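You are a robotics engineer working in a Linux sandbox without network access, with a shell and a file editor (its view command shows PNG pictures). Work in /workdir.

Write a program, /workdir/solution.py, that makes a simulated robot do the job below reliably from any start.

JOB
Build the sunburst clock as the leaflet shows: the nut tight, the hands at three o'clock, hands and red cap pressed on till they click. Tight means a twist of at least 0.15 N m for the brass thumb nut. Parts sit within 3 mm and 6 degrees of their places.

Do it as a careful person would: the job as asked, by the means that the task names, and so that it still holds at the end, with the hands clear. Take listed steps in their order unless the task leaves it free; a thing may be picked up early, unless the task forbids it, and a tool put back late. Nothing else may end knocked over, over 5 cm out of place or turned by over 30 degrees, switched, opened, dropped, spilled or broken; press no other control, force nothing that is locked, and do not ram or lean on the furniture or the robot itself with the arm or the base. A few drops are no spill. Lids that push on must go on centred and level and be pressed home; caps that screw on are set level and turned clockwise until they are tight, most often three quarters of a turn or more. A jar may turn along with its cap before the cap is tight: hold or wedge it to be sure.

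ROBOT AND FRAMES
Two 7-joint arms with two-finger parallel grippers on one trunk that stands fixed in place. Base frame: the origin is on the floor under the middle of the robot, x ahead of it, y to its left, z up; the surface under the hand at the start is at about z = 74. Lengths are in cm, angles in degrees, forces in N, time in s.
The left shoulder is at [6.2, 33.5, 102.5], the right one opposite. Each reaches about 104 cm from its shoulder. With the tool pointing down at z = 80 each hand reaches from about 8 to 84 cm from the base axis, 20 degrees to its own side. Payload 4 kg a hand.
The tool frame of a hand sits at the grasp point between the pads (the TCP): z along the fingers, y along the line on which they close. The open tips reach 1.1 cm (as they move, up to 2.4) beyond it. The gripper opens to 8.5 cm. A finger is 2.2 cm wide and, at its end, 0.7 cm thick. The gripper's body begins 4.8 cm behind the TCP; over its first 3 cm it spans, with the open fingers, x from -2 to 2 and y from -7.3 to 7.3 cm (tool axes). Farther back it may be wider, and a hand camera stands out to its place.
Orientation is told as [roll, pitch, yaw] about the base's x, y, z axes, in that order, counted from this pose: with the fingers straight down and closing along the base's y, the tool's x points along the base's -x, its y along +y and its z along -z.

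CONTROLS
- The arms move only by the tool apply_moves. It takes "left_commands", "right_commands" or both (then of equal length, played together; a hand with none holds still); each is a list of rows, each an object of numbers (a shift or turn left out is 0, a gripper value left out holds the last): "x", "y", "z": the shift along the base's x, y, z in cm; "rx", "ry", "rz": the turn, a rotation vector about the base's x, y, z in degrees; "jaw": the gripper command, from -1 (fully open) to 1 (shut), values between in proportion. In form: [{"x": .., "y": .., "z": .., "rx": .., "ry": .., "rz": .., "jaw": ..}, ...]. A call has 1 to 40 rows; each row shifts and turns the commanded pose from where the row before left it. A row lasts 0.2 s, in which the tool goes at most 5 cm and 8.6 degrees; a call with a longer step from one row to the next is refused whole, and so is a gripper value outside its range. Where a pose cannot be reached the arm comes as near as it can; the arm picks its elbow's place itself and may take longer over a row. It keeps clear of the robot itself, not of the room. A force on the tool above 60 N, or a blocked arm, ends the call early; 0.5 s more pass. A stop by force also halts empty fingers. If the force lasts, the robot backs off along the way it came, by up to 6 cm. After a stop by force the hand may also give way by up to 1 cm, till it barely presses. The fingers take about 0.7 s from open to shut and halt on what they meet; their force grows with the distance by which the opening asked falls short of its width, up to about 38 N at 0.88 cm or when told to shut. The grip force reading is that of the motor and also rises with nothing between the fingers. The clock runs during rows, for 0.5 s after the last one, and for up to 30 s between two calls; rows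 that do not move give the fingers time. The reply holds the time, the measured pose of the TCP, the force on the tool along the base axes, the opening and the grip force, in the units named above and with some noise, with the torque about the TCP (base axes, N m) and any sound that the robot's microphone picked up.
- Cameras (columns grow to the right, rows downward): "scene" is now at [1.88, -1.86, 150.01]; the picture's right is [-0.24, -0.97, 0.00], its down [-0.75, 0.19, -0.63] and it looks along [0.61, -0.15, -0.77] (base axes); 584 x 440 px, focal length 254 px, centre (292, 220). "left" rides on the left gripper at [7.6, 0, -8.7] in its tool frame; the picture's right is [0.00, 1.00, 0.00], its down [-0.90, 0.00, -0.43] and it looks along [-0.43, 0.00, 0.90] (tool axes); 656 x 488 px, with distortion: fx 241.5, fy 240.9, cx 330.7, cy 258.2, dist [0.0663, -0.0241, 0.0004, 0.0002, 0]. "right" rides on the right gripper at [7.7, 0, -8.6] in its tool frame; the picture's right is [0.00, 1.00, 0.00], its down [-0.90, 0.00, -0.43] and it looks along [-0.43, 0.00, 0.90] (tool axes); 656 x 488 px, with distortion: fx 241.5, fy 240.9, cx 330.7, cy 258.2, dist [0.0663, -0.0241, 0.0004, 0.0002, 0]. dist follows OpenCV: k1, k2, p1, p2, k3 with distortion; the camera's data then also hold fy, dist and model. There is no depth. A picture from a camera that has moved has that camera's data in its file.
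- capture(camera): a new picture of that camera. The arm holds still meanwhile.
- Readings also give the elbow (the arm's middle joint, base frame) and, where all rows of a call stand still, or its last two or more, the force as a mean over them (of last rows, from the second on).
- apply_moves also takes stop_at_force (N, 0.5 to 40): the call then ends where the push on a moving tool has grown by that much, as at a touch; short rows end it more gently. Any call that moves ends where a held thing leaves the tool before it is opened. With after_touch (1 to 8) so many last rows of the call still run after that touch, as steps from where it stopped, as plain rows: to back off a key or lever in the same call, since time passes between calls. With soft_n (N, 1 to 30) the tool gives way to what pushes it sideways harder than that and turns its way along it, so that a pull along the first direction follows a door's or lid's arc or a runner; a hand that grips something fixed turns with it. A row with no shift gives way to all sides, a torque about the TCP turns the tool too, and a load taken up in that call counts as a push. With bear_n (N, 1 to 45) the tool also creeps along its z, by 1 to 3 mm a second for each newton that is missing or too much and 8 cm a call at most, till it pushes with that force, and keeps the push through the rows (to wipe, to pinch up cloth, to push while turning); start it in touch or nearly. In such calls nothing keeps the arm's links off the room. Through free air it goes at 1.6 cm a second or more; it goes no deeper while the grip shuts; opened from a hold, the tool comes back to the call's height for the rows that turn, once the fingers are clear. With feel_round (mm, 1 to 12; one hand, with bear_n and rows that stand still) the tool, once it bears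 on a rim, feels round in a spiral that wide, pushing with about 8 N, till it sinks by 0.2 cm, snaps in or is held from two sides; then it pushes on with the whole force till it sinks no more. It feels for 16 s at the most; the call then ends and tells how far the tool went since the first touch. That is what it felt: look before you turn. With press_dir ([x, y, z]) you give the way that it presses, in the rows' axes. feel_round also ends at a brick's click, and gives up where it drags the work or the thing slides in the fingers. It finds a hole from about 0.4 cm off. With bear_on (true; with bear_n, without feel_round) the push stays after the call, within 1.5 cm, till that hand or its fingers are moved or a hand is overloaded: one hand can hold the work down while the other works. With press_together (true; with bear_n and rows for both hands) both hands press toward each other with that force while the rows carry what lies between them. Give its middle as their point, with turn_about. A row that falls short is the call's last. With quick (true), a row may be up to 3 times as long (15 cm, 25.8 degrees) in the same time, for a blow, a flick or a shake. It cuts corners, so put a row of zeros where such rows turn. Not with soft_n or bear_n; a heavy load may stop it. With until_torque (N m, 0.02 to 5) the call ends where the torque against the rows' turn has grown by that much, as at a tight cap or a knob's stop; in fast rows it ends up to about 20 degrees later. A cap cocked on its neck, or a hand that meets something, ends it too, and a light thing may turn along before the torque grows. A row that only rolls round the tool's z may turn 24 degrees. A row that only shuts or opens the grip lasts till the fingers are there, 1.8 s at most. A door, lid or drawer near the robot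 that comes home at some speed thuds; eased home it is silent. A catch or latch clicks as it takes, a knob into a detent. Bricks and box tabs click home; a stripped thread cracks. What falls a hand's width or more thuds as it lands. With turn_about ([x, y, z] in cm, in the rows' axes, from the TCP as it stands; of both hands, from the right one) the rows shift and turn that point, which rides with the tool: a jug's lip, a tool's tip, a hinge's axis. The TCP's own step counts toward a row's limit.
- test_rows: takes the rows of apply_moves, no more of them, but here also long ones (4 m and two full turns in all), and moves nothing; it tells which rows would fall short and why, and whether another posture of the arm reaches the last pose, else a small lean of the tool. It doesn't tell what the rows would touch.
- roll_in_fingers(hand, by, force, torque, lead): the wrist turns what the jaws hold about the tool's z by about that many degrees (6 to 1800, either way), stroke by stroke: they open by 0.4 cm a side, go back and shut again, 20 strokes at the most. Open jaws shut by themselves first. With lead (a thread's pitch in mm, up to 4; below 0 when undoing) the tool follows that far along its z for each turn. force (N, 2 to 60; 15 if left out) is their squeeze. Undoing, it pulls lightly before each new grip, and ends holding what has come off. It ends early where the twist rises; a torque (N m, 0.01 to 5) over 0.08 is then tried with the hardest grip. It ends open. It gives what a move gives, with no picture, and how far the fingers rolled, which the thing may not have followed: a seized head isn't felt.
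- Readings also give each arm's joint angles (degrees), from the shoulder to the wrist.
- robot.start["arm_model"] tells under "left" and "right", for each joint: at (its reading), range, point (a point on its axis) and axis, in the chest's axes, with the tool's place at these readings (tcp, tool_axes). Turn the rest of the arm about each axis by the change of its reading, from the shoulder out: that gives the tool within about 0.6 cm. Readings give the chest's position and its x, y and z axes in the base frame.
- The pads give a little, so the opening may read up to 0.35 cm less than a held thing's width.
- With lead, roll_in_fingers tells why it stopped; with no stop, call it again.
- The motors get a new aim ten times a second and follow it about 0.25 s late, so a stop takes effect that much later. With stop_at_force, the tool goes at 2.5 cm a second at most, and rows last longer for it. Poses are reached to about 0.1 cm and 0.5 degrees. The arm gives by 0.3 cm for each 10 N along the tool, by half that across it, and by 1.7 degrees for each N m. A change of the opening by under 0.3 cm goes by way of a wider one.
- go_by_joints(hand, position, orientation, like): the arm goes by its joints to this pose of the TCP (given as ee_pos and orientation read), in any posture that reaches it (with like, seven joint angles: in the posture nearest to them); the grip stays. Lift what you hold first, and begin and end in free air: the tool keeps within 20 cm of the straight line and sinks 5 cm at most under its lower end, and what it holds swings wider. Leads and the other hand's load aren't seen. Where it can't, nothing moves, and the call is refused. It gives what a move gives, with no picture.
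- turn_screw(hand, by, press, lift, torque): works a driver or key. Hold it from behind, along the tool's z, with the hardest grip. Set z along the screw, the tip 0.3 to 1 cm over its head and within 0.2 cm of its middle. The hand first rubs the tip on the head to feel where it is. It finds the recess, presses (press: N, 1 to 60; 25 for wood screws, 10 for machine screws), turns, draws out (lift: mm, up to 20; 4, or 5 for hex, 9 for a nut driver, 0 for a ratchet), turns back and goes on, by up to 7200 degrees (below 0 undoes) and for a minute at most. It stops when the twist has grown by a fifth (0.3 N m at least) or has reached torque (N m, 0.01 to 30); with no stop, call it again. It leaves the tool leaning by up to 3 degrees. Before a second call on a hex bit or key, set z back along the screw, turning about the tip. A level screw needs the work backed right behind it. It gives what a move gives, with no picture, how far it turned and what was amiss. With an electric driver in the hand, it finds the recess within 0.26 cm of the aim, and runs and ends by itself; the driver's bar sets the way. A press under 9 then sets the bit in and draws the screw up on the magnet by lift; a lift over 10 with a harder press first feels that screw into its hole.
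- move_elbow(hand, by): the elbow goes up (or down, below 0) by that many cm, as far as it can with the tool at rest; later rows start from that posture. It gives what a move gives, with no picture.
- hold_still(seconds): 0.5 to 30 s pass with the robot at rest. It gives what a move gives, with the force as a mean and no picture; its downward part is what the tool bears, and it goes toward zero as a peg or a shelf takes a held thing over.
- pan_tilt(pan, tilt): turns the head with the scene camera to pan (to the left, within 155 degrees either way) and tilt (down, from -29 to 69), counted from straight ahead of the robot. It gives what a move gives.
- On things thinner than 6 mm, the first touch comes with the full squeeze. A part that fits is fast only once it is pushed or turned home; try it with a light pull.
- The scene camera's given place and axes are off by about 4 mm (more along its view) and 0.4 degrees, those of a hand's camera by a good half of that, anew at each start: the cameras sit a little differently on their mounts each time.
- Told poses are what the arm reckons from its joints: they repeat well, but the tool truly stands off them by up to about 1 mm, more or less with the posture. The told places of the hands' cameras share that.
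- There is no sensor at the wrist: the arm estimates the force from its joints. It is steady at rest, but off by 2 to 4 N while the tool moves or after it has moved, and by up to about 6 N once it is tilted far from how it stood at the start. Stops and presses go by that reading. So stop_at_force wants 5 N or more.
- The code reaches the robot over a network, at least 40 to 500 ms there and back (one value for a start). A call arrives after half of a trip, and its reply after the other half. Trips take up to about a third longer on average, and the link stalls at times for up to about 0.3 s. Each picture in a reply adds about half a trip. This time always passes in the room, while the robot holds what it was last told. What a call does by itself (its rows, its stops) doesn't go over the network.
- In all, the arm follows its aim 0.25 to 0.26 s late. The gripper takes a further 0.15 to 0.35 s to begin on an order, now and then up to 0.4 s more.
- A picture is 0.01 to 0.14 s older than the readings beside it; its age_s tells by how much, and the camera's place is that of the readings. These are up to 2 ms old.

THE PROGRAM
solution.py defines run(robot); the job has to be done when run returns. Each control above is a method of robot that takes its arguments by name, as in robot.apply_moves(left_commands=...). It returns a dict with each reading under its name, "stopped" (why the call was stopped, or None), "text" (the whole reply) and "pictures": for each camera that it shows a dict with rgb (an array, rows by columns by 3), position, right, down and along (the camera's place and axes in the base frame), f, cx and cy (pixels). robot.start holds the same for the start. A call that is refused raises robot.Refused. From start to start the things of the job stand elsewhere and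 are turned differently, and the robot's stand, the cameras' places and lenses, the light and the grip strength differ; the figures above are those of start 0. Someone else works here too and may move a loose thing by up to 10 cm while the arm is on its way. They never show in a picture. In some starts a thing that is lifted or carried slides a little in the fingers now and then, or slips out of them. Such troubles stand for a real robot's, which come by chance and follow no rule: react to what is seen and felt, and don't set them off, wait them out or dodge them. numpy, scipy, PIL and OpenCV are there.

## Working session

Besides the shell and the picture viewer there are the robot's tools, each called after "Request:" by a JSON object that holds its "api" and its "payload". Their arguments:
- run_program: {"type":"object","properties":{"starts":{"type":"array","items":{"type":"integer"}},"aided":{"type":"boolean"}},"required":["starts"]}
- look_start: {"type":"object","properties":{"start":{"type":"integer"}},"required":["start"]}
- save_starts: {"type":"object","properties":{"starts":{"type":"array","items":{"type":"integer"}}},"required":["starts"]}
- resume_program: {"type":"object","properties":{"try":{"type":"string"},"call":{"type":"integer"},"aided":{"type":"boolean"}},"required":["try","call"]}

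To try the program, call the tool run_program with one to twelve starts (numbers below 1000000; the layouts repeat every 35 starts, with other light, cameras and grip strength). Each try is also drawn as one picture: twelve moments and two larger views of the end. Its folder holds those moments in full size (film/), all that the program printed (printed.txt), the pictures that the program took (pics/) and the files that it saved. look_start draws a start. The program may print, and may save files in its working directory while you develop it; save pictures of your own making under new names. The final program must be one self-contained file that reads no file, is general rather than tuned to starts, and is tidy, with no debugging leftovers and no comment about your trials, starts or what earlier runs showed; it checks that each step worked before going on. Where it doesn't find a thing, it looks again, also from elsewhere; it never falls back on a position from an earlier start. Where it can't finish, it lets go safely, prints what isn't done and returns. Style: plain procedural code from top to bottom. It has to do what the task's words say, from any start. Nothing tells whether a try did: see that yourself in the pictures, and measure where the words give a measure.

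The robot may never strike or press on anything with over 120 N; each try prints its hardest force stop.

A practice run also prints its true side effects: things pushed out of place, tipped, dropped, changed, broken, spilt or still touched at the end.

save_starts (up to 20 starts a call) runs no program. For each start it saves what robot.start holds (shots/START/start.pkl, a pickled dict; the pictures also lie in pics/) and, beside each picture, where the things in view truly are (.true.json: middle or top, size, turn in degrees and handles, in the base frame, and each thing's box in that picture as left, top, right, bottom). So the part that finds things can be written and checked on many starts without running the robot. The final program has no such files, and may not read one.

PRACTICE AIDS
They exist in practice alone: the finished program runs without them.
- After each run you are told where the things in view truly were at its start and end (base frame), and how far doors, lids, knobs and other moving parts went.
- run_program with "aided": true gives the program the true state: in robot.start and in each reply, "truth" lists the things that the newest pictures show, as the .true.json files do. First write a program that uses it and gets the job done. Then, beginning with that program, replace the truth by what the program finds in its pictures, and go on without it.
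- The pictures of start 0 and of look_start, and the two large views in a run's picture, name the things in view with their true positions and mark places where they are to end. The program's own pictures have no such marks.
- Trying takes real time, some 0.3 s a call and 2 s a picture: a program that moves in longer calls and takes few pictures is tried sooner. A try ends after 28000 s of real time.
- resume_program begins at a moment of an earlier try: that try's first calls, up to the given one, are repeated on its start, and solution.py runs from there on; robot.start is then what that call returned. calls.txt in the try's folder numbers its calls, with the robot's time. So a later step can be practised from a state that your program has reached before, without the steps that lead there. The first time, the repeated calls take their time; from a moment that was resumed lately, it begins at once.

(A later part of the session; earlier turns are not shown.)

```bash
cd /workdir && ls && cat dev/t39.py dev/t38.py dev/chk.py dev/slips.py dev/lg.sh && cat dev/src/z_log.py
```

```text
dev
pics
runs
shots
solution.py
start0
import sys,glob,pickle,re,numpy as np
for d in sorted(sum([glob.glob(f'/workdir/runs/{a}_*') for a in sys.argv[1:]],[])):
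    V=pickle.load(open(d+'/views.pkl','rb')); L=open(d+'/log.txt').read().split('\n')
    c=[int(l.split()[0]) for l in L if l.strip().endswith('tighten')][-1]
    b=[v for v in V if v['call']<c and v['load']=='nut'][-1]['truth']['nut']['yaw']; a=[v for v in V if v['call']>c][0]['truth']['nut']['yaw']
    print(d.split('start')[1],int((a-b+180)%360-180),end='; ')
from lib import *
from multiprocessing import Pool
def one(d):
    run=d.split('/')[-1]; V=load_run(run); L=open(d+'/log.txt').read().split('\n')
    c=[int(l.split()[0]) for l in L if l.strip().endswith('tighten')][-1]
    y0=[v['truth']['movement']['yaw'] for v in V if 'movement' in v['truth']][0]
    def face(ws):
        vs=[view_of(run,v) for v in ws]; m=V[0]['where']['movement']; seat=S.where['movement']@level_pose(0,0,2.1)
        T,q=refine_turned('face',vs,seat,seat[:3,3],SLIDING); return yaw_of(inverse(m)@T)
    before=[v for v in V if v['call']<c and 'face' in v['done'] and not v['load'] and apart(v['tool'],v['where']['movement'])<8][-2:]
    after=[v for v in V if v['call']>c][:2]
    roll=[l for l in L if '~ roll' in l][-1]; tw=[l for l in L if 'torque grew' in l and '~ apply' in l][-1]
    import re
    return '%s before %.1f after %.1f | true %s -> %s sun %s | %s | %s'%(run[9:],face(before),face(after),before[-1]['truth']['face']['yaw']-y0,after[-1]['truth']['face']['yaw']-y0,after[-1]['truth']['sunburst']['yaw']-y0,re.search(r'M \[[^\]]*\]',roll).group(0),re.search(r'row \d+',tw).group(0)+' '+re.search(r'M \[[^\]]*\]',tw).group(0))
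with Pool(2) as p: print('\n'.join(p.map(one,sorted(glob.glob('/workdir/runs/03[67]_*')))))
import sys,glob,pickle,re,numpy as np
Z=dict(sunburst=77.3,face=77.8,ring=77.8,nut=78.7,hour=79.8,minute=80.7,cap=81.7)
for d in sorted(glob.glob(f'/workdir/runs/{sys.argv[1]}_*'),key=lambda d:int(d.split('start')[1])):
    V=pickle.load(open(d+'/views.pkl','rb')); T={}
    for v in V: T.update(v['truth'])
    m=V[0]['truth'].get('movement') or T['movement']; y0=m['yaw']; bad=[n for n in Z if n not in T or abs(T[n]['centre'][2]-Z[n])>0.11]
    L=open(d+'/log.txt').read()
    q=re.findall(r'is_seated -> True.* q ([\d.]+)',L); hq={}
    print(d.split('start')[1],'BAD'+str(bad) if bad else 'ok','mv',T['movement']['yaw']-y0,[T[n]['yaw']-y0 for n in ('sunburst','face','hour','minute') if n in T],'q',' '.join(x[1:] for x in q),'feel',L.count('it sank')+L.count('felt'),'tw',re.findall(r'row (\d+)[^\n]*torque grew',L))
import sys,glob,pickle,re,numpy as np
for d in sorted(sum([glob.glob(f'/workdir/runs/{a}_*') for a in sys.argv[1:]],[])):
    try: L=open(d+'/log.txt').read().split('\n')
    except: continue
    V=pickle.load(open(d+'/views.pkl','rb')); calls={int(l.split()[0]):float(l.split()[1]) for l in open(d+'/calls.txt')}
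    for i,l in enumerate(L):
        if 'left the tool' in l and '~' in l:
            c=int(l.split()[0]); v=[v for v in V if v['call']<c][-1]; n=v['load']; pos=np.array(eval(re.search(r'\[[^\]]*\]',l).group(0)))
            after=[w['truth'][n] for w in V if w['call']>c and n in w['truth']][0]; m=v['where']['movement'][:2,3]; b=np.array(v['truth'][n]['centre'])
            print(d.split('/')[-1],n,re.search(r'row \d+',l).group(0),'dt %.1f'%(calls[c]-calls[v['call']]),'up %.1f'%(pos[2]-v['tool'][2,3]),'went %.1f'%np.linalg.norm(pos[:2]-v['tool'][:2,3]),'| from shaft %.0f -> %.0f'%(np.linalg.norm(b[:2]-m),np.linalg.norm(after['centre'][:2]-m)),'moved %.1f'%np.linalg.norm(b[:2]-after['centre'][:2]),'tilt',after['tilt'],'z',after['centre'][2])
#!/bin/bash
# lg.sh run from to [grep -v pattern]
awk -v a=$2 -v b=$3 '$1>=a && $1<=b' /workdir/runs/$1/log.txt | sed -E 's/ +/ /g; s/\[ /[/g; s/ \]/]/g; s/ d \[[^]]*\]//; s/ drift \[[^]]*\]//; s/the commanded pose.*//; s/ -> / /; s/ \((left|right) hand\)//; s/ None//g; s/ yaw / y/; s/ tilt / t/' | cut -d' ' -f1- | cut -c1-200


# ---- development logging
import pickle, time, traceback
_KEY={'gold sunburst':'sunburst','marble clock face':'face','purple spacer ring':'ring','brass thumb nut':'nut','short hour hand':'hour','long minute hand':'minute','red shaft cap':'cap','clock movement':'movement'}
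_D=SimpleNamespace(truth={},calls=0,views=[],depth=0,lines=[],last={},handled=None)
def _p(*a):
    line=' '.join(str(x) for x in a); _D.lines.append('%3d %5.0f '%(_D.calls,S.reply.get('t',0))+'  '*_D.depth+line)
def _true(name):
    t=_D.truth.get(name)
    if not t: return None
    return t
def _cmp(name,T):
    t=_true(name); c=apply(T,{'hour':(1.4,0,.4),'minute':(0,2.25,.4),'sunburst':(0,0,.85),'face':(0,0,.85),'movement':(0,0,3.5)}.get(name,(0,0,PARTS[name].height/2)))
    s='%s yaw %.1f tilt %.1f'%(c.round(2),yaw_of(T),tilt_of(T))
    if t: s+=' | true %s %s %s err %s'%(t['centre'],t['yaw'],t['tilt'],(c-t['centre']).round(2))
    return s
class _Proxy:
    def __init__(self,r): self._r=r; self.start=r.start; self.Refused=r.Refused
    def __getattr__(self,k):
        f=getattr(self._r,k)
        def g(**a):
            _D.calls+=1
            try: r=f(**a)
            except self._r.Refused as e: _p('REFUSED',k,e); raise
            if k=='capture':
                _D.truth={_KEY.get(t['name']):t for t in r.get('truth') or []}
                for n,t in _D.truth.items():
                    if n in _D.last and n and n!=_D.handled and np.linalg.norm(np.subtract(t['centre'],_D.last[n][0]))>0.8:
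                        _p('MOVED',n,_D.last[n][0],'call',_D.last[n][1],'->',t['centre'],t['tilt'])
                    _D.last[n]=(t['centre'],_D.calls)
                if not S.load and _D.handled in _D.truth: _D.handled=None
            if S.load: _D.handled=S.load
            if k=='capture': pass
            elif r.get('stopped') or r.get('heard') or k=='roll_in_fingers':
                _p('~',k[:5],str(r.get('stopped')).split(';')[0].replace('the force on the tool changed by as much as was asked','force').replace('stopped in ',''),r.get('heard'),r.get('fingers rolled',''),r[S.hand+'_ee_pos'],'F',r[S.hand+'_force'],'M',r[S.hand+'_moment'],'w',r[S.hand+'_grip_width'])
            return r
        return g
def _wrap(name,after=None,quiet=False):
    f=globals()[name]
    def g(*a,**k):
        if not quiet: _p(name,*[x for x in a if isinstance(x,(str,bool,int))]); _D.depth+=1
        try: r=f(*a,**k)
        except Trouble as e:
            if not getattr(e,'shown',0): _p('TROUBLE',e); e.shown=1
            raise
        finally:
            if not quiet: _D.depth-=1
        if after:
            t=after(r,*a)
            if t: _p(' ',name,'->',t)
        return r
    globals()[name]=g
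def _keep(v,*a):
    d=(v.tool@inverse(S.bias[S.hand]@v.told@inverse(S.lens[S.hand])))
    _D.views.append(dict(call=_D.calls,hand=S.hand,camera=v.camera,tool=v.tool,width=v.width,truth=_D.truth,load=S.load,hold=getattr(S,'hold',None),where=dict(S.where),done=list(S.done),board=S.board))
    _D.drift=(apply(d,v.tool[:3,3])-v.tool[:3,3]).round(2)
def _rq(r,name,*a): _D.q=r[1]
_wrap('look',_keep,True); _wrap('refine',_rq,True); _wrap('refine_turned',_rq,True)
_wrap('unfold',lambda r:str(reading('joint angles')),True)
_wrap('find_board',lambda r:'%s %.0f'%(S.board[:3,3],yaw_of(S.board)),True)
_wrap('calibrate',lambda r,v:'%s bias %s %.2f mount %s %s'%(S.hand,(apply(S.bias[S.hand],S.board[:3,3])-S.board[:3,3]).round(2),yaw_of(S.bias[S.hand]),S.mount[S.hand][:3,3].round(2),turn_of(S.mount[S.hand][:3,:3]).round(2)),True)
_wrap('find_movement',lambda r,*a:_cmp('movement',S.where['movement'])+' q %.2f board yaw %.1f'%(_D.q,yaw_of(S.board)),True)
_wrap('survey',lambda r,n:str({k:apply(inverse(S.board),S.where[k][:3,3])[:2].round().tolist() if k in S.where else None for k in n}),True)
_wrap('measure',lambda r,n,*a:_cmp(n,r[0])+' q %.2f'%r[1],True)
_wrap('plan',lambda r,n,c:'%s lean %.0f roll %.0f %s'%(r[0],np.degrees(np.arccos(min(1,-r[1][2,2]))),posture(r[0],S.where[n]@r[1])[2],'seat' if on_shaft(r[2]) else apply(inverse(S.board),r[2][:3,3])[:2].round()),True)
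_wrap('plan_righting',lambda r,n:'%s roll %.0f to %s'%(r[0],posture(r[0],S.where[n]@r[1])[2],apply(inverse(S.board),r[2][:3,3])[:2].round()),True)
_wrap('take_hold',lambda r,n,g:'w %s q %.2f drift %s'%(reading('grip_width'),_D.q,_D.drift),True)
def _held(r):
    h=min(apply(S.hold,PARTS[S.load].handles),key=np.linalg.norm)
    return _cmp(S.load,load_pose())+' q %.2f h %s d %s'%(_D.q,h.round(2),_D.drift)
_wrap('check_load',_held,True)
_wrap('lower',lambda r,*a:'gap %.2f z %.2f'%(r,load_pose()[2,3]),True)
_wrap('is_seated',lambda r,n,*a:str(r)+' '+_cmp(n,S.where[n])+' q %.2f'%_D.q,True)
_wrap('inspect',None,True); _wrap('go_to_see',None,True)
for _n in ('bring','recover','tighten','press_home','set_down'): _wrap(_n)
_run=run
def run(robot):
    t0=time.process_time()
    try: _run(_Proxy(robot))
    except Exception: _D.lines.append(traceback.format_exc()); print(traceback.format_exc()[-600:])
    finally:
        open('log.txt','w').write('\n'.join(_D.lines)+'\n'); pickle.dump(_D.views,open('views.pkl','wb'))
        print('done',S.done,'t %.0f cpu %.0f calls %d'%(S.reply.get('t',0),time.process_time()-t0,_D.calls)); print('\n'.join([' '.join(l.split())[:110] for l in _D.lines if 'TROUBLE' in l or 'REFUSED' in l or '-> False' in l or 'MOVED' in l if 'slipped' not in l and 'drop' not in l][:5]))
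```

Request:
{"api": "run_program", "payload": {"starts": [6001,6002,6003,6004,6005,6006,6007,6008,6009,6010,6011,6012], "aided": true}}

```text
start 6001: the program ran to its end; ended at 773 s after 286 calls; force stops 0; side effects: none; picture: runs/045_start6001/film.png
truly, at the start (base frame, cm): gold sunburst middle [66.0, 80.9, 75.7], turned -74.0 degrees; marble clock face middle [73.2, 36.0, 75.7], turned -135.0 degrees; purple spacer ring middle [70.0, 10.4, 75.2], turned 121.0 degrees; brass thumb nut middle [61.9, 15.3, 75.2], turned -172.0 degrees; short hour hand middle [55.4, 30.1, 75.2], turned -62.0 degrees; long minute hand middle [52.5, 19.0, 75.2], turned -108.0 degrees; red shaft cap middle [54.1, 11.3, 75.4], turned -105.0 degrees; blue project board middle [65.5, 50.0, 75.0], turned -90.0 degrees; clock movement middle [67.5, 50.0, 78.3], turned -90.0 degrees
truly, at the end (base frame, cm): gold sunburst middle [67.5, 50.0, 77.3], turned -90.0 degrees; marble clock face middle [67.5, 50.0, 77.8], turned -91.0 degrees; purple spacer ring middle [67.5, 50.0, 77.8], turned 117.0 degrees; brass thumb nut middle [67.5, 50.0, 78.7], turned 172.0 degrees; short hour hand middle [67.5, 48.6, 79.8], turned -90.0 degrees; long minute hand middle [69.8, 50.0, 80.7], turned -90.0 degrees; red shaft cap middle [67.5, 50.0, 81.7], turned -105.0 degrees; blue project board middle [65.5, 50.0, 75.0], turned -90.0 degrees; clock leaflet middle [97.4, 54.9, 87.3], turned -95.0 degrees
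done ['sunburst', 'face', 'ring', 'nut', 'hour', 'minute', 'cap'] t 773 cpu 37 calls 286
108 236 MOVED ring [70.0, 10.4, 75.2] call 105 -> [74.4, 13.3, 75.2] 0
108 236 TROUBLE the purple ring is no longer where it was

start 6002: the program ran to its end; ended at 794 s after 266 calls; force stops 0; side effects: none; picture: runs/045_start6002/film.png
truly, at the start (base frame, cm): gold sunburst middle [61.2, 62.2, 75.7], turned 115.0 degrees; marble clock face middle [69.5, 21.4, 75.7], turned 107.0 degrees; purple spacer ring middle [76.5, 2.3, 75.2], turned 159.0 degrees; brass thumb nut middle [59.2, 8.0, 75.2], turned -58.0 degrees; short hour hand middle [50.6, 26.8, 75.2], turned -93.0 degrees; long minute hand middle [44.9, 16.0, 75.2], turned 159.0 degrees; red shaft cap middle [54.6, 0.4, 75.4], turned 120.0 degrees; clock movement middle [62.5, 40.0, 78.3], turned -90.0 degrees; blue project board middle [60.5, 40.0, 75.0], turned -90.0 degrees
truly, at the end (base frame, cm): gold sunburst middle [62.5, 40.0, 77.3], turned -92.0 degrees; marble clock face middle [62.5, 40.0, 77.8], turned -92.0 degrees; purple spacer ring middle [62.5, 40.0, 77.8], turned 157.0 degrees; brass thumb nut middle [62.5, 40.0, 78.7], turned -72.0 degrees; short hour hand middle [62.5, 38.6, 79.8], turned -91.0 degrees; long minute hand middle [64.7, 40.0, 80.7], turned -91.0 degrees; red shaft cap middle [62.5, 40.0, 81.7], turned 118.0 degrees; blue project board middle [60.5, 40.0, 75.0], turned -90.0 degrees; clock leaflet middle [91.5, 39.0, 87.3], turned -84.0 degrees
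done ['sunburst', 'face', 'ring', 'nut', 'hour', 'minute', 'cap'] t 794 cpu 35 calls 266
204 651 MOVED minute [44.9, 16.0, 75.2] call 201 -> [52.4, 14.2, 75.2] 0
204 651 TROUBLE the minute hand is no longer where it was

start 6003: the program ran to its end; ended at 831 s after 283 calls; force stops 0; side effects: none; picture: runs/045_start6003/film.png
truly, at the start (base frame, cm): gold sunburst middle [92.8, 4.5, 75.7], turned 20.0 degrees; marble clock face middle [60.8, -34.6, 75.7], turned -120.0 degrees; purple spacer ring middle [44.2, -47.6, 75.1], turned -24.0 degrees; brass thumb nut middle [52.9, -44.3, 75.2], turned 0.0 degrees; short hour hand middle [58.5, -15.6, 75.2], turned 115.0 degrees; long minute hand middle [44.5, -27.8, 75.2], turned 59.0 degrees; red shaft cap middle [37.4, -33.3, 75.4], turned -18.0 degrees
truly, at the end (base frame, cm): gold sunburst middle [72.5, -15.9, 77.3], turned -136.0 degrees; marble clock face middle [72.5, -16.0, 77.8], turned -137.0 degrees; purple spacer ring middle [72.4, -16.0, 77.8], turned -26.0 degrees; brass thumb nut middle [72.5, -16.0, 78.7], turned -13.0 degrees; short hour hand middle [71.5, -16.9, 79.8], turned -137.0 degrees; long minute hand middle [74.1, -17.6, 80.7], turned -135.0 degrees; red shaft cap middle [72.5, -16.0, 81.7], turned -20.0 degrees; clock movement middle [72.5, -16.0, 78.3], turned -135.0 degrees; blue project board middle [71.1, -14.5, 75.0], turned -135.0 degrees; clock leaflet middle [91.6, -39.4, 87.3], turned -128.0 degrees
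done ['sunburst', 'face', 'ring', 'nut', 'hour', 'minute', 'cap'] t 830 cpu 39 calls 283

start 6004: the program ran to its end; ended at 670 s after 253 calls; force stops 0; side effects: none; picture: runs/045_start6004/film.png
truly, at the start (base frame, cm): gold sunburst middle [62.1, 75.6, 75.7], turned 107.0 degrees; marble clock face middle [65.9, 34.1, 75.7], turned -124.0 degrees; purple spacer ring middle [63.9, 5.8, 74.4], turned 11.0 degrees; brass thumb nut middle [68.9, 16.4, 75.2], turned -65.0 degrees; short hour hand middle [50.5, 32.8, 75.2], turned -179.0 degrees; long minute hand middle [51.7, 24.6, 75.2], turned -145.0 degrees; red shaft cap middle [58.9, 6.7, 74.6], turned 54.0 degrees; blue project board middle [65.5, 50.0, 75.0], turned -90.0 degrees; clock movement middle [67.5, 50.0, 78.3], turned -90.0 degrees
truly, at the end (base frame, cm): gold sunburst middle [67.6, 50.1, 77.3], turned -91.0 degrees; marble clock face middle [67.5, 50.0, 77.8], turned -91.0 degrees; purple spacer ring middle [67.5, 50.1, 77.8], turned -37.0 degrees; brass thumb nut middle [67.5, 50.1, 78.7], turned -81.0 degrees; short hour hand middle [67.5, 48.7, 79.8], turned -91.0 degrees; long minute hand middle [69.8, 50.0, 80.7], turned -91.0 degrees; red shaft cap middle [67.5, 50.1, 81.7], turned 53.0 degrees; blue project board middle [65.5, 50.0, 75.0], turned -90.0 degrees; clock leaflet middle [95.9, 54.8, 87.3], turned -96.0 degrees
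done ['sunburst', 'face', 'ring', 'nut', 'hour', 'minute', 'cap'] t 670 cpu 35 calls 253

start 6005: the program ran to its end; ended at 703 s after 251 calls; force stops 0; side effects: none; picture: runs/045_start6005/film.png
truly, at the start (base frame, cm): gold sunburst middle [62.4, 80.3, 75.7], turned -2.0 degrees; marble clock face middle [72.6, 42.3, 75.7], turned -61.0 degrees; purple spacer ring middle [60.6, 18.9, 75.2], turned 44.0 degrees; short hour hand middle [59.8, 33.0, 75.2], turned 93.0 degrees; long minute hand middle [59.1, 26.5, 75.2], turned -91.0 degrees; red shaft cap middle [57.5, 14.3, 75.4], turned 94.0 degrees
truly, at the end (base frame, cm): gold sunburst middle [67.6, 55.1, 77.3], turned -94.0 degrees; marble clock face middle [67.6, 55.1, 77.8], turned -93.0 degrees; purple spacer ring middle [67.6, 55.1, 77.8], turned 32.0 degrees; brass thumb nut middle [67.5, 55.0, 78.7], turned 92.0 degrees; short hour hand middle [67.5, 53.6, 79.8], turned -93.0 degrees; long minute hand middle [69.8, 54.9, 80.7], turned -93.0 degrees; red shaft cap middle [67.5, 55.0, 81.7], turned 92.0 degrees; blue project board middle [65.5, 55.0, 75.0], turned -90.0 degrees; clock leaflet middle [98.0, 56.6, 87.3], turned -96.0 degrees
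done ['sunburst', 'face', 'ring', 'nut', 'hour', 'minute', 'cap'] t 703 cpu 33 calls 251

start 6006: the program ran to its end; ended at 794 s after 313 calls; force stops 0; side effects: none; picture: runs/045_start6006/film.png
truly, at the start (base frame, cm): gold sunburst middle [95.0, 9.5, 75.7], turned 14.0 degrees; marble clock face middle [63.1, -32.0, 75.7], turned -180.0 degrees; purple spacer ring middle [32.3, -37.0, 74.8], turned -28.0 degrees; brass thumb nut middle [52.2, -41.6, 75.2], turned -23.0 degrees; short hour hand middle [50.9, -13.5, 75.2], turned 127.0 degrees; long minute hand middle [45.3, -20.2, 75.2], turned 146.0 degrees; red shaft cap middle [41.1, -37.4, 75.4], turned -47.0 degrees; blue project board middle [71.1, -14.5, 75.0], turned -135.0 degrees; clock movement middle [72.5, -15.9, 78.3], turned -135.0 degrees
truly, at the end (base frame, cm): gold sunburst middle [72.5, -16.0, 77.3], turned -136.0 degrees; marble clock face middle [72.5, -15.9, 77.8], turned -136.0 degrees; purple spacer ring middle [72.5, -16.0, 77.8], turned -32.0 degrees; brass thumb nut middle [72.5, -15.9, 78.7], turned -42.0 degrees; short hour hand middle [71.5, -16.9, 79.8], turned -136.0 degrees; long minute hand middle [74.0, -17.6, 80.7], turned -136.0 degrees; red shaft cap middle [72.5, -15.9, 81.7], turned -48.0 degrees; blue project board middle [71.1, -14.5, 75.0], turned -135.0 degrees; clock leaflet middle [89.4, -40.7, 87.3], turned -137.0 degrees
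done ['sunburst', 'face', 'ring', 'nut', 'hour', 'minute', 'cap'] t 794 cpu 46 calls 313
31 74 MOVED face [63.1, -32.0, 75.7] call 28 -> [57.4, -23.8, 75.7] 0
31 74 TROUBLE the clock face is no longer where it was

start 6007: the program ran to its end; ended at 772 s after 294 calls; force stops 0; side effects: none; picture: runs/045_start6007/film.png
truly, at the start (base frame, cm): gold sunburst middle [62.3, 60.1, 75.7], turned -36.0 degrees; marble clock face middle [69.2, 23.6, 75.7], turned 0.0 degrees; purple spacer ring middle [73.5, -4.6, 74.4], turned 161.0 degrees; brass thumb nut middle [67.2, 7.2, 75.2], turned -156.0 degrees; short hour hand middle [47.8, 28.9, 75.2], turned -179.0 degrees; long minute hand middle [49.5, 7.9, 75.2], turned 127.0 degrees; red shaft cap middle [57.0, 3.4, 75.4], turned -122.0 degrees; clock movement middle [62.5, 40.0, 78.3], turned -90.0 degrees; blue project board middle [60.5, 40.0, 75.0], turned -90.0 degrees
truly, at the end (base frame, cm): gold sunburst middle [62.6, 40.1, 77.3], turned -92.0 degrees; marble clock face middle [62.6, 40.0, 77.8], turned -92.0 degrees; purple spacer ring middle [62.6, 40.0, 77.8], turned 158.0 degrees; brass thumb nut middle [62.5, 40.0, 78.7], turned -167.0 degrees; short hour hand middle [62.5, 38.6, 79.8], turned -91.0 degrees; long minute hand middle [64.8, 40.0, 80.7], turned -91.0 degrees; red shaft cap middle [62.5, 40.0, 81.7], turned -123.0 degrees; blue project board middle [60.5, 40.0, 75.0], turned -90.0 degrees; clock leaflet middle [90.1, 35.8, 87.3], turned -91.0 degrees
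done ['sunburst', 'face', 'ring', 'nut', 'hour', 'minute', 'cap'] t 772 cpu 40 calls 294
90 188 MOVED face [62.5, 18.0, 75.7] call 87 -> [69.8, 24.6, 75.7] 0
90 188 TROUBLE the clock face is no longer where it was

start 6008: the program ran to its end; ended at 881 s after 346 calls; force stops 0; side effects: none; picture: runs/045_start6008/film.png
truly, at the start (base frame, cm): gold sunburst middle [84.9, 4.8, 75.7], turned 98.0 degrees; marble clock face middle [60.0, -29.9, 75.7], turned 125.0 degrees; purple spacer ring middle [52.5, -48.5, 75.2], turned 113.0 degrees; brass thumb nut middle [38.7, -40.8, 75.2], turned -69.0 degrees; short hour hand middle [53.8, -14.9, 75.2], turned -95.0 degrees; long minute hand middle [40.6, -26.9, 75.2], turned -159.0 degrees; red shaft cap middle [34.7, -27.8, 75.4], turned -79.0 degrees; blue project board middle [71.1, -14.5, 75.0], turned -135.0 degrees; clock movement middle [72.5, -15.9, 78.3], turned -135.0 degrees
truly, at the end (base frame, cm): gold sunburst middle [72.5, -15.9, 77.3], turned -139.0 degrees; marble clock face middle [72.5, -15.9, 77.8], turned -135.0 degrees; purple spacer ring middle [72.5, -15.9, 77.8], turned 120.0 degrees; brass thumb nut middle [72.5, -16.0, 78.7], turned -91.0 degrees; short hour hand middle [71.5, -16.9, 79.8], turned -136.0 degrees; long minute hand middle [74.1, -17.6, 80.7], turned -135.0 degrees; red shaft cap middle [72.5, -16.0, 81.7], turned -79.0 degrees; clock movement middle [72.5, -16.0, 78.3], turned -135.0 degrees; blue project board middle [71.1, -14.5, 75.0], turned -135.0 degrees; clock leaflet middle [95.4, -34.5, 87.3], turned -144.0 degrees
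done ['sunburst', 'face', 'ring', 'nut', 'hour', 'minute', 'cap'] t 881 cpu 54 calls 346
65 149 MOVED sunburst [84.9, 4.8, 75.7] call 61 -> [92.1, 4.3, 75.7] 0
65 149 TROUBLE the gold sunburst is no longer where it was
142 326 is_seated -> False [ 72.51 -15.82 77.86] yaw -139.8 tilt 0.2 | true [72.5, -15.9, 77.8] -139.0 0 err [

start 6009: the program ran to its end; ended at 817 s after 275 calls; force stops 0; side effects: none; picture: runs/045_start6009/film.png
truly, at the start (base frame, cm): gold sunburst middle [98.7, 5.1, 75.7], turned -134.0 degrees; marble clock face middle [65.5, -29.5, 75.7], turned -77.0 degrees; purple spacer ring middle [45.1, -35.9, 75.2], turned 22.0 degrees; brass thumb nut middle [43.7, -50.4, 74.4], turned -161.0 degrees; short hour hand middle [48.6, -16.8, 75.2], turned -9.0 degrees; long minute hand middle [49.2, -25.8, 75.2], turned -164.0 degrees; red shaft cap middle [46.7, -30.9, 75.4], turned 133.0 degrees; clock movement middle [72.5, -15.9, 78.3], turned -135.0 degrees; blue project board middle [71.1, -14.5, 75.0], turned -135.0 degrees
truly, at the end (base frame, cm): gold sunburst middle [72.5, -15.9, 77.3], turned -138.0 degrees; marble clock face middle [72.5, -15.9, 77.8], turned -138.0 degrees; purple spacer ring middle [72.5, -15.9, 77.8], turned 31.0 degrees; brass thumb nut middle [72.5, -16.0, 78.7], turned -177.0 degrees; short hour hand middle [71.5, -16.9, 79.8], turned -137.0 degrees; long minute hand middle [74.0, -17.6, 80.7], turned -136.0 degrees; red shaft cap middle [72.5, -16.0, 81.7], turned 131.0 degrees; clock movement middle [72.5, -16.0, 78.3], turned -135.0 degrees; blue project board middle [71.1, -14.5, 75.0], turned -135.0 degrees; clock leaflet middle [100.0, -28.0, 87.3], turned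 -140.0 degrees
done ['sunburst', 'face', 'ring', 'nut', 'hour', 'minute', 'cap'] t 816 cpu 35 calls 275

start 6010: the program ran to its end; ended at 809 s after 273 calls; force stops 0; side effects: none; picture: runs/045_start6010/film.png
truly, at the start (base frame, cm): gold sunburst middle [60.9, 76.2, 75.7], turned -57.0 degrees; marble clock face middle [83.4, 10.7, 75.5], turned -95.0 degrees; purple spacer ring middle [50.3, 9.4, 75.2], turned -173.0 degrees; brass thumb nut middle [63.4, 5.9, 75.2], turned 162.0 degrees; short hour hand middle [51.5, 28.1, 75.2], turned 47.0 degrees; long minute hand middle [57.8, 19.5, 75.2], turned -90.0 degrees; red shaft cap middle [58.8, 4.7, 75.4], turned -69.0 degrees
truly, at the end (base frame, cm): gold sunburst middle [67.5, 45.0, 77.3], turned -90.0 degrees; marble clock face middle [67.5, 45.0, 77.8], turned -91.0 degrees; purple spacer ring middle [67.6, 44.9, 77.8], turned -174.0 degrees; brass thumb nut middle [67.5, 45.0, 78.7], turned 148.0 degrees; short hour hand middle [67.5, 43.6, 79.8], turned -90.0 degrees; long minute hand middle [69.8, 45.0, 80.7], turned -90.0 degrees; red shaft cap middle [67.5, 45.0, 81.7], turned -70.0 degrees; blue project board middle [65.5, 45.0, 75.0], turned -90.0 degrees; clock leaflet middle [98.1, 47.6, 87.3], turned -85.0 degrees
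done ['sunburst', 'face', 'ring', 'nut', 'hour', 'minute', 'cap'] t 809 cpu 39 calls 273
40 105 MOVED sunburst [60.9, 76.2, 75.7] call 37 -> [65.4, 67.4, 75.7] 0
40 105 TROUBLE the gold sunburst is no longer where it was

start 6011: the program ran to its end; ended at 772 s after 295 calls; force stops 0; side effects: none; picture: runs/045_start6011/film.png
truly, at the start (base frame, cm): gold sunburst middle [62.7, 61.0, 75.7], turned 59.0 degrees; marble clock face middle [68.8, 23.4, 75.7], turned -139.0 degrees; purple spacer ring middle [54.6, -2.8, 74.9], turned 113.0 degrees; brass thumb nut middle [70.4, -3.0, 74.9], turned -50.0 degrees; short hour hand middle [55.7, 16.9, 75.2], turned 90.0 degrees; long minute hand middle [51.0, 13.2, 75.2], turned 37.0 degrees; red shaft cap middle [51.5, 3.5, 75.4], turned 43.0 degrees; clock movement middle [62.5, 40.0, 78.3], turned -90.0 degrees; blue project board middle [60.5, 40.0, 75.0], turned -90.0 degrees
truly, at the end (base frame, cm): gold sunburst middle [62.5, 40.0, 77.3], turned -92.0 degrees; marble clock face middle [62.5, 40.0, 77.8], turned -92.0 degrees; purple spacer ring middle [62.5, 40.0, 77.8], turned 108.0 degrees; brass thumb nut middle [62.5, 40.0, 78.7], turned -73.0 degrees; short hour hand middle [62.5, 38.6, 79.8], turned -91.0 degrees; long minute hand middle [64.7, 40.0, 80.7], turned -90.0 degrees; red shaft cap middle [62.5, 40.0, 81.7], turned 41.0 degrees; blue project board middle [60.5, 40.0, 75.0], turned -90.0 degrees; clock leaflet middle [89.8, 34.3, 87.3], turned -91.0 degrees
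done ['sunburst', 'face', 'ring', 'nut', 'hour', 'minute', 'cap'] t 772 cpu 41 calls 295

start 6012: the program ran to its end; ended at 711 s after 257 calls; force stops 0; side effects: none; picture: runs/045_start6012/film.png
truly, at the start (base frame, cm): gold sunburst middle [94.5, 7.9, 75.7], turned -42.0 degrees; marble clock face middle [57.6, -32.4, 75.7], turned -125.0 degrees; purple spacer ring middle [55.1, -47.9, 75.2], turned 54.0 degrees; brass thumb nut middle [49.6, -43.3, 75.2], turned 12.0 degrees; short hour hand middle [49.2, -15.9, 75.2], turned 48.0 degrees; long minute hand middle [47.8, -26.1, 75.2], turned 121.0 degrees; red shaft cap middle [39.4, -33.2, 75.4], turned -45.0 degrees
truly, at the end (base frame, cm): gold sunburst middle [72.5, -15.9, 77.3], turned -137.0 degrees; marble clock face middle [72.5, -15.9, 77.8], turned -137.0 degrees; purple spacer ring middle [72.5, -15.9, 77.8], turned 58.0 degrees; brass thumb nut middle [72.5, -15.9, 78.7], turned -4.0 degrees; short hour hand middle [71.5, -16.9, 79.8], turned -136.0 degrees; long minute hand middle [74.1, -17.6, 80.7], turned -136.0 degrees; red shaft cap middle [72.5, -15.9, 81.7], turned -46.0 degrees; clock movement middle [72.5, -15.9, 78.3], turned -135.0 degrees; blue project board middle [71.1, -14.5, 75.0], turned -135.0 degrees; clock leaflet middle [94.5, -33.5, 87.3], turned -138.0 degrees
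done ['sunburst', 'face', 'ring', 'nut', 'hour', 'minute', 'cap'] t 711 cpu 31 calls 257
```

```bash
cd /workdir && python3 dev/t39.py 045; echo; python3 dev/chk.py 045; python3 dev/slips.py 045; grep -l -i crack runs/045_*/log.txt; for d in runs/045_*; do echo $d; grep -A8 'tighten$' $d/log.txt | grep '~' | sed -E 's/ +/ /g' | cut -c1-260; done
```

```text
6001 -17; 6002 -15; 6003 -14; 6004 -16; 6005 -15; 6006 -18; 6007 -11; 6008 -22; 6009 -16; 6010 -16; 6011 -18; 6012 -15; 
6001 ok mv 0.0 [0.0, -1.0, 0.0, 0.0] q .77 .80 .82 .46 .76 .71 .92 .77 .81 .45 .50 feel 0 tw ['22']
6002 ok mv 0.0 [-2.0, -2.0, -1.0, -1.0] q .78 .84 .84 .47 .72 .72 .92 .78 .82 .44 .49 feel 0 tw ['20']
6003 ok mv 0.0 [-1.0, -2.0, -2.0, 0.0] q .77 .82 .82 .52 .72 .71 .92 .77 .83 .41 .47 feel 0 tw ['5']
6004 ok mv 0.0 [-1.0, -1.0, -1.0, -1.0] q .77 .85 .83 .49 .77 .66 .94 .78 .85 .43 .48 feel 0 tw ['9']
6005 ok mv 0.0 [-4.0, -3.0, -3.0, -3.0] q .78 .81 .86 .52 .73 .71 .93 .79 .80 .42 .50 feel 0 tw ['20']
6006 ok mv 0.0 [-1.0, -1.0, -1.0, -1.0] q .78 .81 .82 .55 .72 .72 .91 .77 .80 .43 .51 feel 0 tw ['7']
6007 ok mv 0.0 [-2.0, -2.0, -1.0, -1.0] q .78 .84 .81 .51 .75 .71 .93 .79 .81 .55 .52 feel 1 tw ['3']
6008 ok mv 0.0 [-4.0, 0.0, -1.0, 0.0] q .79 .79 .81 .50 .68 .75 .90 .78 .79 .48 .51 feel 0 tw ['3']
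6009 ok mv 0.0 [-3.0, -3.0, -2.0, -1.0] q .73 .80 .83 .52 .74 .72 .91 .77 .83 .44 .51 feel 0 tw ['16']
6010 ok mv 0.0 [0.0, -1.0, 0.0, 0.0] q .78 .79 .81 .52 .77 .66 .93 .79 .76 .45 .51 feel 1 tw ['16']
6011 ok mv 0.0 [-2.0, -2.0, -1.0, 0.0] q .79 .82 .83 .46 .74 .67 .90 .79 .83 .52 .52 feel 0 tw ['24']
6012 ok mv 0.0 [-2.0, -2.0, -1.0, -1.0] q .78 .79 .77 .54 .63 .68 .87 .78 .77 .40 .49 feel 0 tw ['3']
045_start6008 sunburst row 24 dt 6.3 up 1.9 went 8.8 | from shaft 28 -> 24 moved 4.8 tilt 0 z 75.7
runs/045_start6001
170 360 ~ roll_ None None 720.0 [67.5, 50.09, 80.82] F [0.5, 0.5, -0.1] M [-0.27, -0.03, -0.07] w 3.56
172 414 ~ roll_ None None 720.0 [67.52, 50.04, 80.86] F [-0.4, 0.7, -0.1] M [-0.13, 0.08, 0.03] w 3.6
174 469 ~ roll_ None None 720.0 [67.51, 50.04, 80.72] F [-0.3, 0.2, -1.2] M [0.12, -0.01, 0.01] w 3.63
176 524 ~ roll_ the twist at the wrist rose to the torque asked for None 11.0 [67.54, 50.03, 81.1] F [0.3, 0.5, -0.2] M [0.13, 0.11, 0.1] w 3.56
183 555 ~ apply row 22 (left hand): the torque grew by the amount asked None [67.55, 50.0, 80.98] F [0.5, -0.2, -0.5] M [0.07, -0.01, 0.05] w 2.33
runs/045_start6002
145 352 ~ roll_ None None 720.0 [62.41, 40.04, 80.77] F [0.9, -0.7, 0.9] M [0.11, 0.18, -0.01] w 3.57
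147 407 ~ roll_ None None 720.0 [62.43, 40.02, 80.84] F [-1.0, 1.3, -0.4] M [-0.07, -0.23, -0.1] w 3.57
149 462 ~ roll_ None None 720.0 [62.5, 40.07, 80.84] F [-0.6, -0.4, 0.0] M [-0.04, -0.05, 0.09] w 3.57
151 518 ~ roll_ the twist at the wrist rose to the torque asked for None 11.0 [62.46, 40.04, 80.96] F [-0.5, -0.7, 0.3] M [0.06, -0.01, -0.03] w 3.53
154 533 ~ apply row 20 (left hand): the torque grew by the amount asked None [62.46, 40.04, 80.97] F [0.9, -0.6, 0.4] M [0.16, 0.12, 0.05] w 2.31
runs/045_start6003
171 411 ~ roll_ None None 720.0 [72.5, -15.87, 80.77] F [-0.4, 0.9, 0.4] M [-0.14, -0.08, 0.15] w 3.56
173 465 ~ roll_ None None 720.0 [72.5, -15.88, 80.76] F [0.2, 1.4, -1.3] M [-0.2, 0.11, -0.04] w 3.61
175 521 ~ roll_ None None 720.0 [72.34, -15.83, 80.76] F [3.0, 1.2, 0.0] M [0.04, 0.46, -0.15] w 3.61
177 577 ~ roll_ the twist at the wrist rose to the torque asked for None 27.0 [72.45, -15.91, 81.03] F [0.3, 1.0, -1.7] M [-0.03, 0.21, 0.09] w 3.64
180 595 ~ apply row 5 (right hand): the torque grew by the amount asked None [72.39, -15.9, 80.98] F [1.4, 1.1, 0.6] M [-0.15, 0.2, 0.05] w 2.32
runs/045_start6004
143 292 ~ roll_ None None 720.0 [67.42, 49.86, 80.81] F [0.1, -0.1, 0.5] M [-0.04, 0.18, 0.25] w 3.53
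145 347 ~ roll_ None None 720.0 [67.58, 49.82, 80.81] F [2.7, 0.3, 1.7] M [-0.21, 0.98, 0.06] w 3.56
147 402 ~ roll_ None None 720.0 [67.55, 49.88, 80.86] F [1.4, -0.3, 1.0] M [-0.2, 0.61, 0.17] w 3.53
149 457 ~ roll_ the twist at the wrist rose to the torque asked for None 2.0 [67.56, 49.89, 81.02] F [1.3, -0.3, 1.4] M [0.02, 0.56, 0.1] w 3.53
152 472 ~ apply row 9 (left hand): the torque grew by the amount asked None [67.55, 49.92, 81.01] F [1.5, -0.9, 0.4] M [0.04, 0.66, 0.21] w 2.32
runs/045_start6005
142 303 ~ roll_ None None 720.0 [67.53, 55.01, 80.77] F [-0.3, -2.2, 0.0] M [0.47, -0.08, 0.05] w 3.51
144 358 ~ roll_ None None 720.0 [67.52, 54.98, 80.65] F [1.0, -0.7, 0.5] M [0.08, 0.08, -0.01] w 3.57
146 423 ~ roll_ the twist at the wrist rose to the torque asked for None 683.0 [67.54, 54.97, 80.67] F [-0.6, -1.3, 0.4] M [0.18, -0.04, -0.08] w 3.65
149 486 ~ apply row 20 (left hand): the torque grew by the amount asked None [67.55, 55.0, 80.97] F [0.4, -1.2, 0.2] M [0.22, 0.0, 0.08] w 2.35
runs/045_start6006
200 412 ~ roll_ None None 720.0 [72.5, -15.93, 80.83] F [0.2, -1.1, -0.9] M [0.26, -0.06, 0.25] w 3.57
202 467 ~ roll_ None None 720.0 [72.52, -15.93, 80.86] F [-1.9, -1.6, -1.6] M [0.21, -0.18, 0.24] w 3.57
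204 521 ~ roll_ None None 720.0 [72.5, -15.93, 80.88] F [-0.3, -2.1, -0.4] M [0.32, 0.03, 0.08] w 3.57
206 576 ~ roll_ the twist at the wrist rose to the torque asked for None 18.0 [72.53, -15.96, 80.95] F [0.8, -0.3, 0.4] M [0.01, 0.24, 0.12] w 3.53
209 592 ~ apply row 7 (right hand): the torque grew by the amount asked None [72.48, -16.04, 81.03] F [-0.3, -1.3, -1.6] M [0.24, 0.12, 0.1] w 2.35
runs/045_start6007
182 378 ~ roll_ None None 720.0 [62.48, 40.07, 80.8] F [-0.7, -0.7, -1.0] M [0.08, -0.06, -0.1] w 3.56
184 433 ~ roll_ None None 720.0 [62.5, 40.08, 80.77] F [-0.6, -0.3, 0.8] M [0.15, -0.12, 0.05] w 3.59
186 488 ~ roll_ None None 720.0 [62.41, 40.08, 80.8] F [-0.1, -1.7, 0.4] M [0.44, 0.1, 0.0] w 3.69
188 544 ~ roll_ the twist at the wrist rose to the torque asked for None 18.0 [62.64, 40.04, 80.98] F [0.2, -0.6, -0.1] M [0.29, 0.11, -0.12] w 3.64
191 560 ~ apply row 3 (left hand): the torque grew by the amount asked None [62.62, 40.07, 80.99] F [0.3, -0.5, 0.6] M [0.29, -0.16, 0.12] w 2.31
runs/045_start6008
211 461 ~ roll_ None None 720.0 [72.49, -15.89, 80.81] F [3.3, 0.0, -0.8] M [-0.02, 0.41, -0.17] w 3.51
213 516 ~ roll_ None None 720.0 [72.52, -15.94, 80.77] F [1.8, -0.8, 0.2] M [-0.02, 0.22, 0.01] w 3.51
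215 570 ~ roll_ None None 720.0 [72.47, -15.92, 80.73] F [1.9, -0.4, -0.6] M [0.04, 0.25, -0.17] w 3.51
217 626 ~ roll_ the twist at the wrist rose to the torque asked for None 11.0 [72.58, -15.9, 80.96] F [1.3, -0.6, -0.4] M [0.06, -0.1, -0.14] w 3.51
224 654 ~ apply row 3 (right hand): the torque grew by the amount asked None [72.56, -15.9, 80.94] F [0.1, -0.6, 0.1] M [-0.06, 0.01, 0.06] w 2.35
runs/045_start6009
159 388 ~ roll_ None None 720.0 [72.46, -15.88, 80.86] F [-1.9, 0.7, 0.8] M [-0.08, -0.25, 0.05] w 3.53
161 443 ~ roll_ None None 720.0 [72.5, -15.91, 80.85] F [-0.8, -0.2, -0.1] M [-0.07, -0.28, 0.06] w 3.56
163 499 ~ roll_ None None 720.0 [72.51, -15.91, 80.79] F [-2.4, -0.2, -0.5] M [0.1, -0.48, -0.02] w 3.56
165 554 ~ roll_ the twist at the wrist rose to the torque asked for None 3.0 [72.58, -15.88, 80.99] F [-1.0, 0.4, 0.3] M [-0.07, -0.26, 0.08] w 3.56
172 584 ~ apply row 16 (right hand): the torque grew by the amount asked None [72.58, -15.84, 81.02] F [-2.0, 0.8, -0.1] M [-0.17, -0.4, -0.08] w 2.36
runs/045_start6010
160 389 ~ roll_ None None 720.0 [67.47, 44.98, 80.74] F [1.3, -0.3, 0.8] M [-0.1, 0.2, 0.1] w 3.53
162 443 ~ roll_ None None 720.0 [67.48, 45.01, 80.85] F [1.2, -0.4, 1.1] M [0.03, 0.22, 0.08] w 3.55
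164 498 ~ roll_ None None 720.0 [67.44, 45.06, 80.84] F [1.8, -0.4, 1.4] M [-0.15, 0.17, 0.0] w 3.55
166 553 ~ roll_ the twist at the wrist rose to the torque asked for None 2.0 [67.64, 45.01, 80.95] F [0.3, 0.2, 0.4] M [-0.08, 0.04, 0.09] w 3.55
173 583 ~ apply row 16 (left hand): the torque grew by the amount asked None [67.61, 45.03, 81.01] F [1.9, -1.7, 0.8] M [0.17, 0.22, -0.02] w 2.35
runs/045_start6011
185 384 ~ roll_ None None 720.0 [62.51, 40.05, 80.73] F [-0.9, -1.2, 1.9] M [0.22, -0.17, -0.06] w 3.55
187 438 ~ roll_ None None 720.0 [62.46, 40.04, 80.92] F [-0.5, -0.1, 0.2] M [0.05, 0.01, 0.08] w 3.67
189 492 ~ roll_ None None 720.0 [62.39, 39.97, 80.75] F [0.9, -0.2, 1.5] M [0.06, 0.11, 0.04] w 3.55
191 548 ~ roll_ the twist at the wrist rose to the torque asked for None 11.0 [62.55, 40.03, 81.07] F [0.2, -2.1, 1.8] M [0.37, 0.09, 0.07] w 3.55
194 563 ~ apply row 24 (left hand): the torque grew by the amount asked None [62.54, 40.01, 80.97] F [-0.5, -0.2, 1.4] M [0.05, -0.01, 0.17] w 2.35
runs/045_start6012
132 296 ~ roll_ None None 720.0 [72.44, -15.97, 80.83] F [0.3, 0.2, 0.4] M [-0.12, 0.06, 0.11] w 3.55
134 350 ~ roll_ None None 720.0 [72.48, -16.04, 80.87] F [1.0, 0.4, 1.4] M [-0.24, 0.11, 0.33] w 3.67
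136 404 ~ roll_ None None 720.0 [72.46, -16.01, 80.84] F [0.7, 0.7, -0.3] M [-0.25, 0.21, -0.04] w 3.55
138 459 ~ roll_ the twist at the wrist rose to the torque asked for None 12.0 [72.44, -16.03, 80.95] F [0.4, -0.4, 0.7] M [0.0, 0.06, 0.14] w 3.55
149 502 ~ apply row 3 (right hand): the torque grew by the amount asked None [72.48, -16.03, 80.98] F [0.2, 0.5, 1.2] M [-0.18, 0.15, 0.07] w 2.36
```

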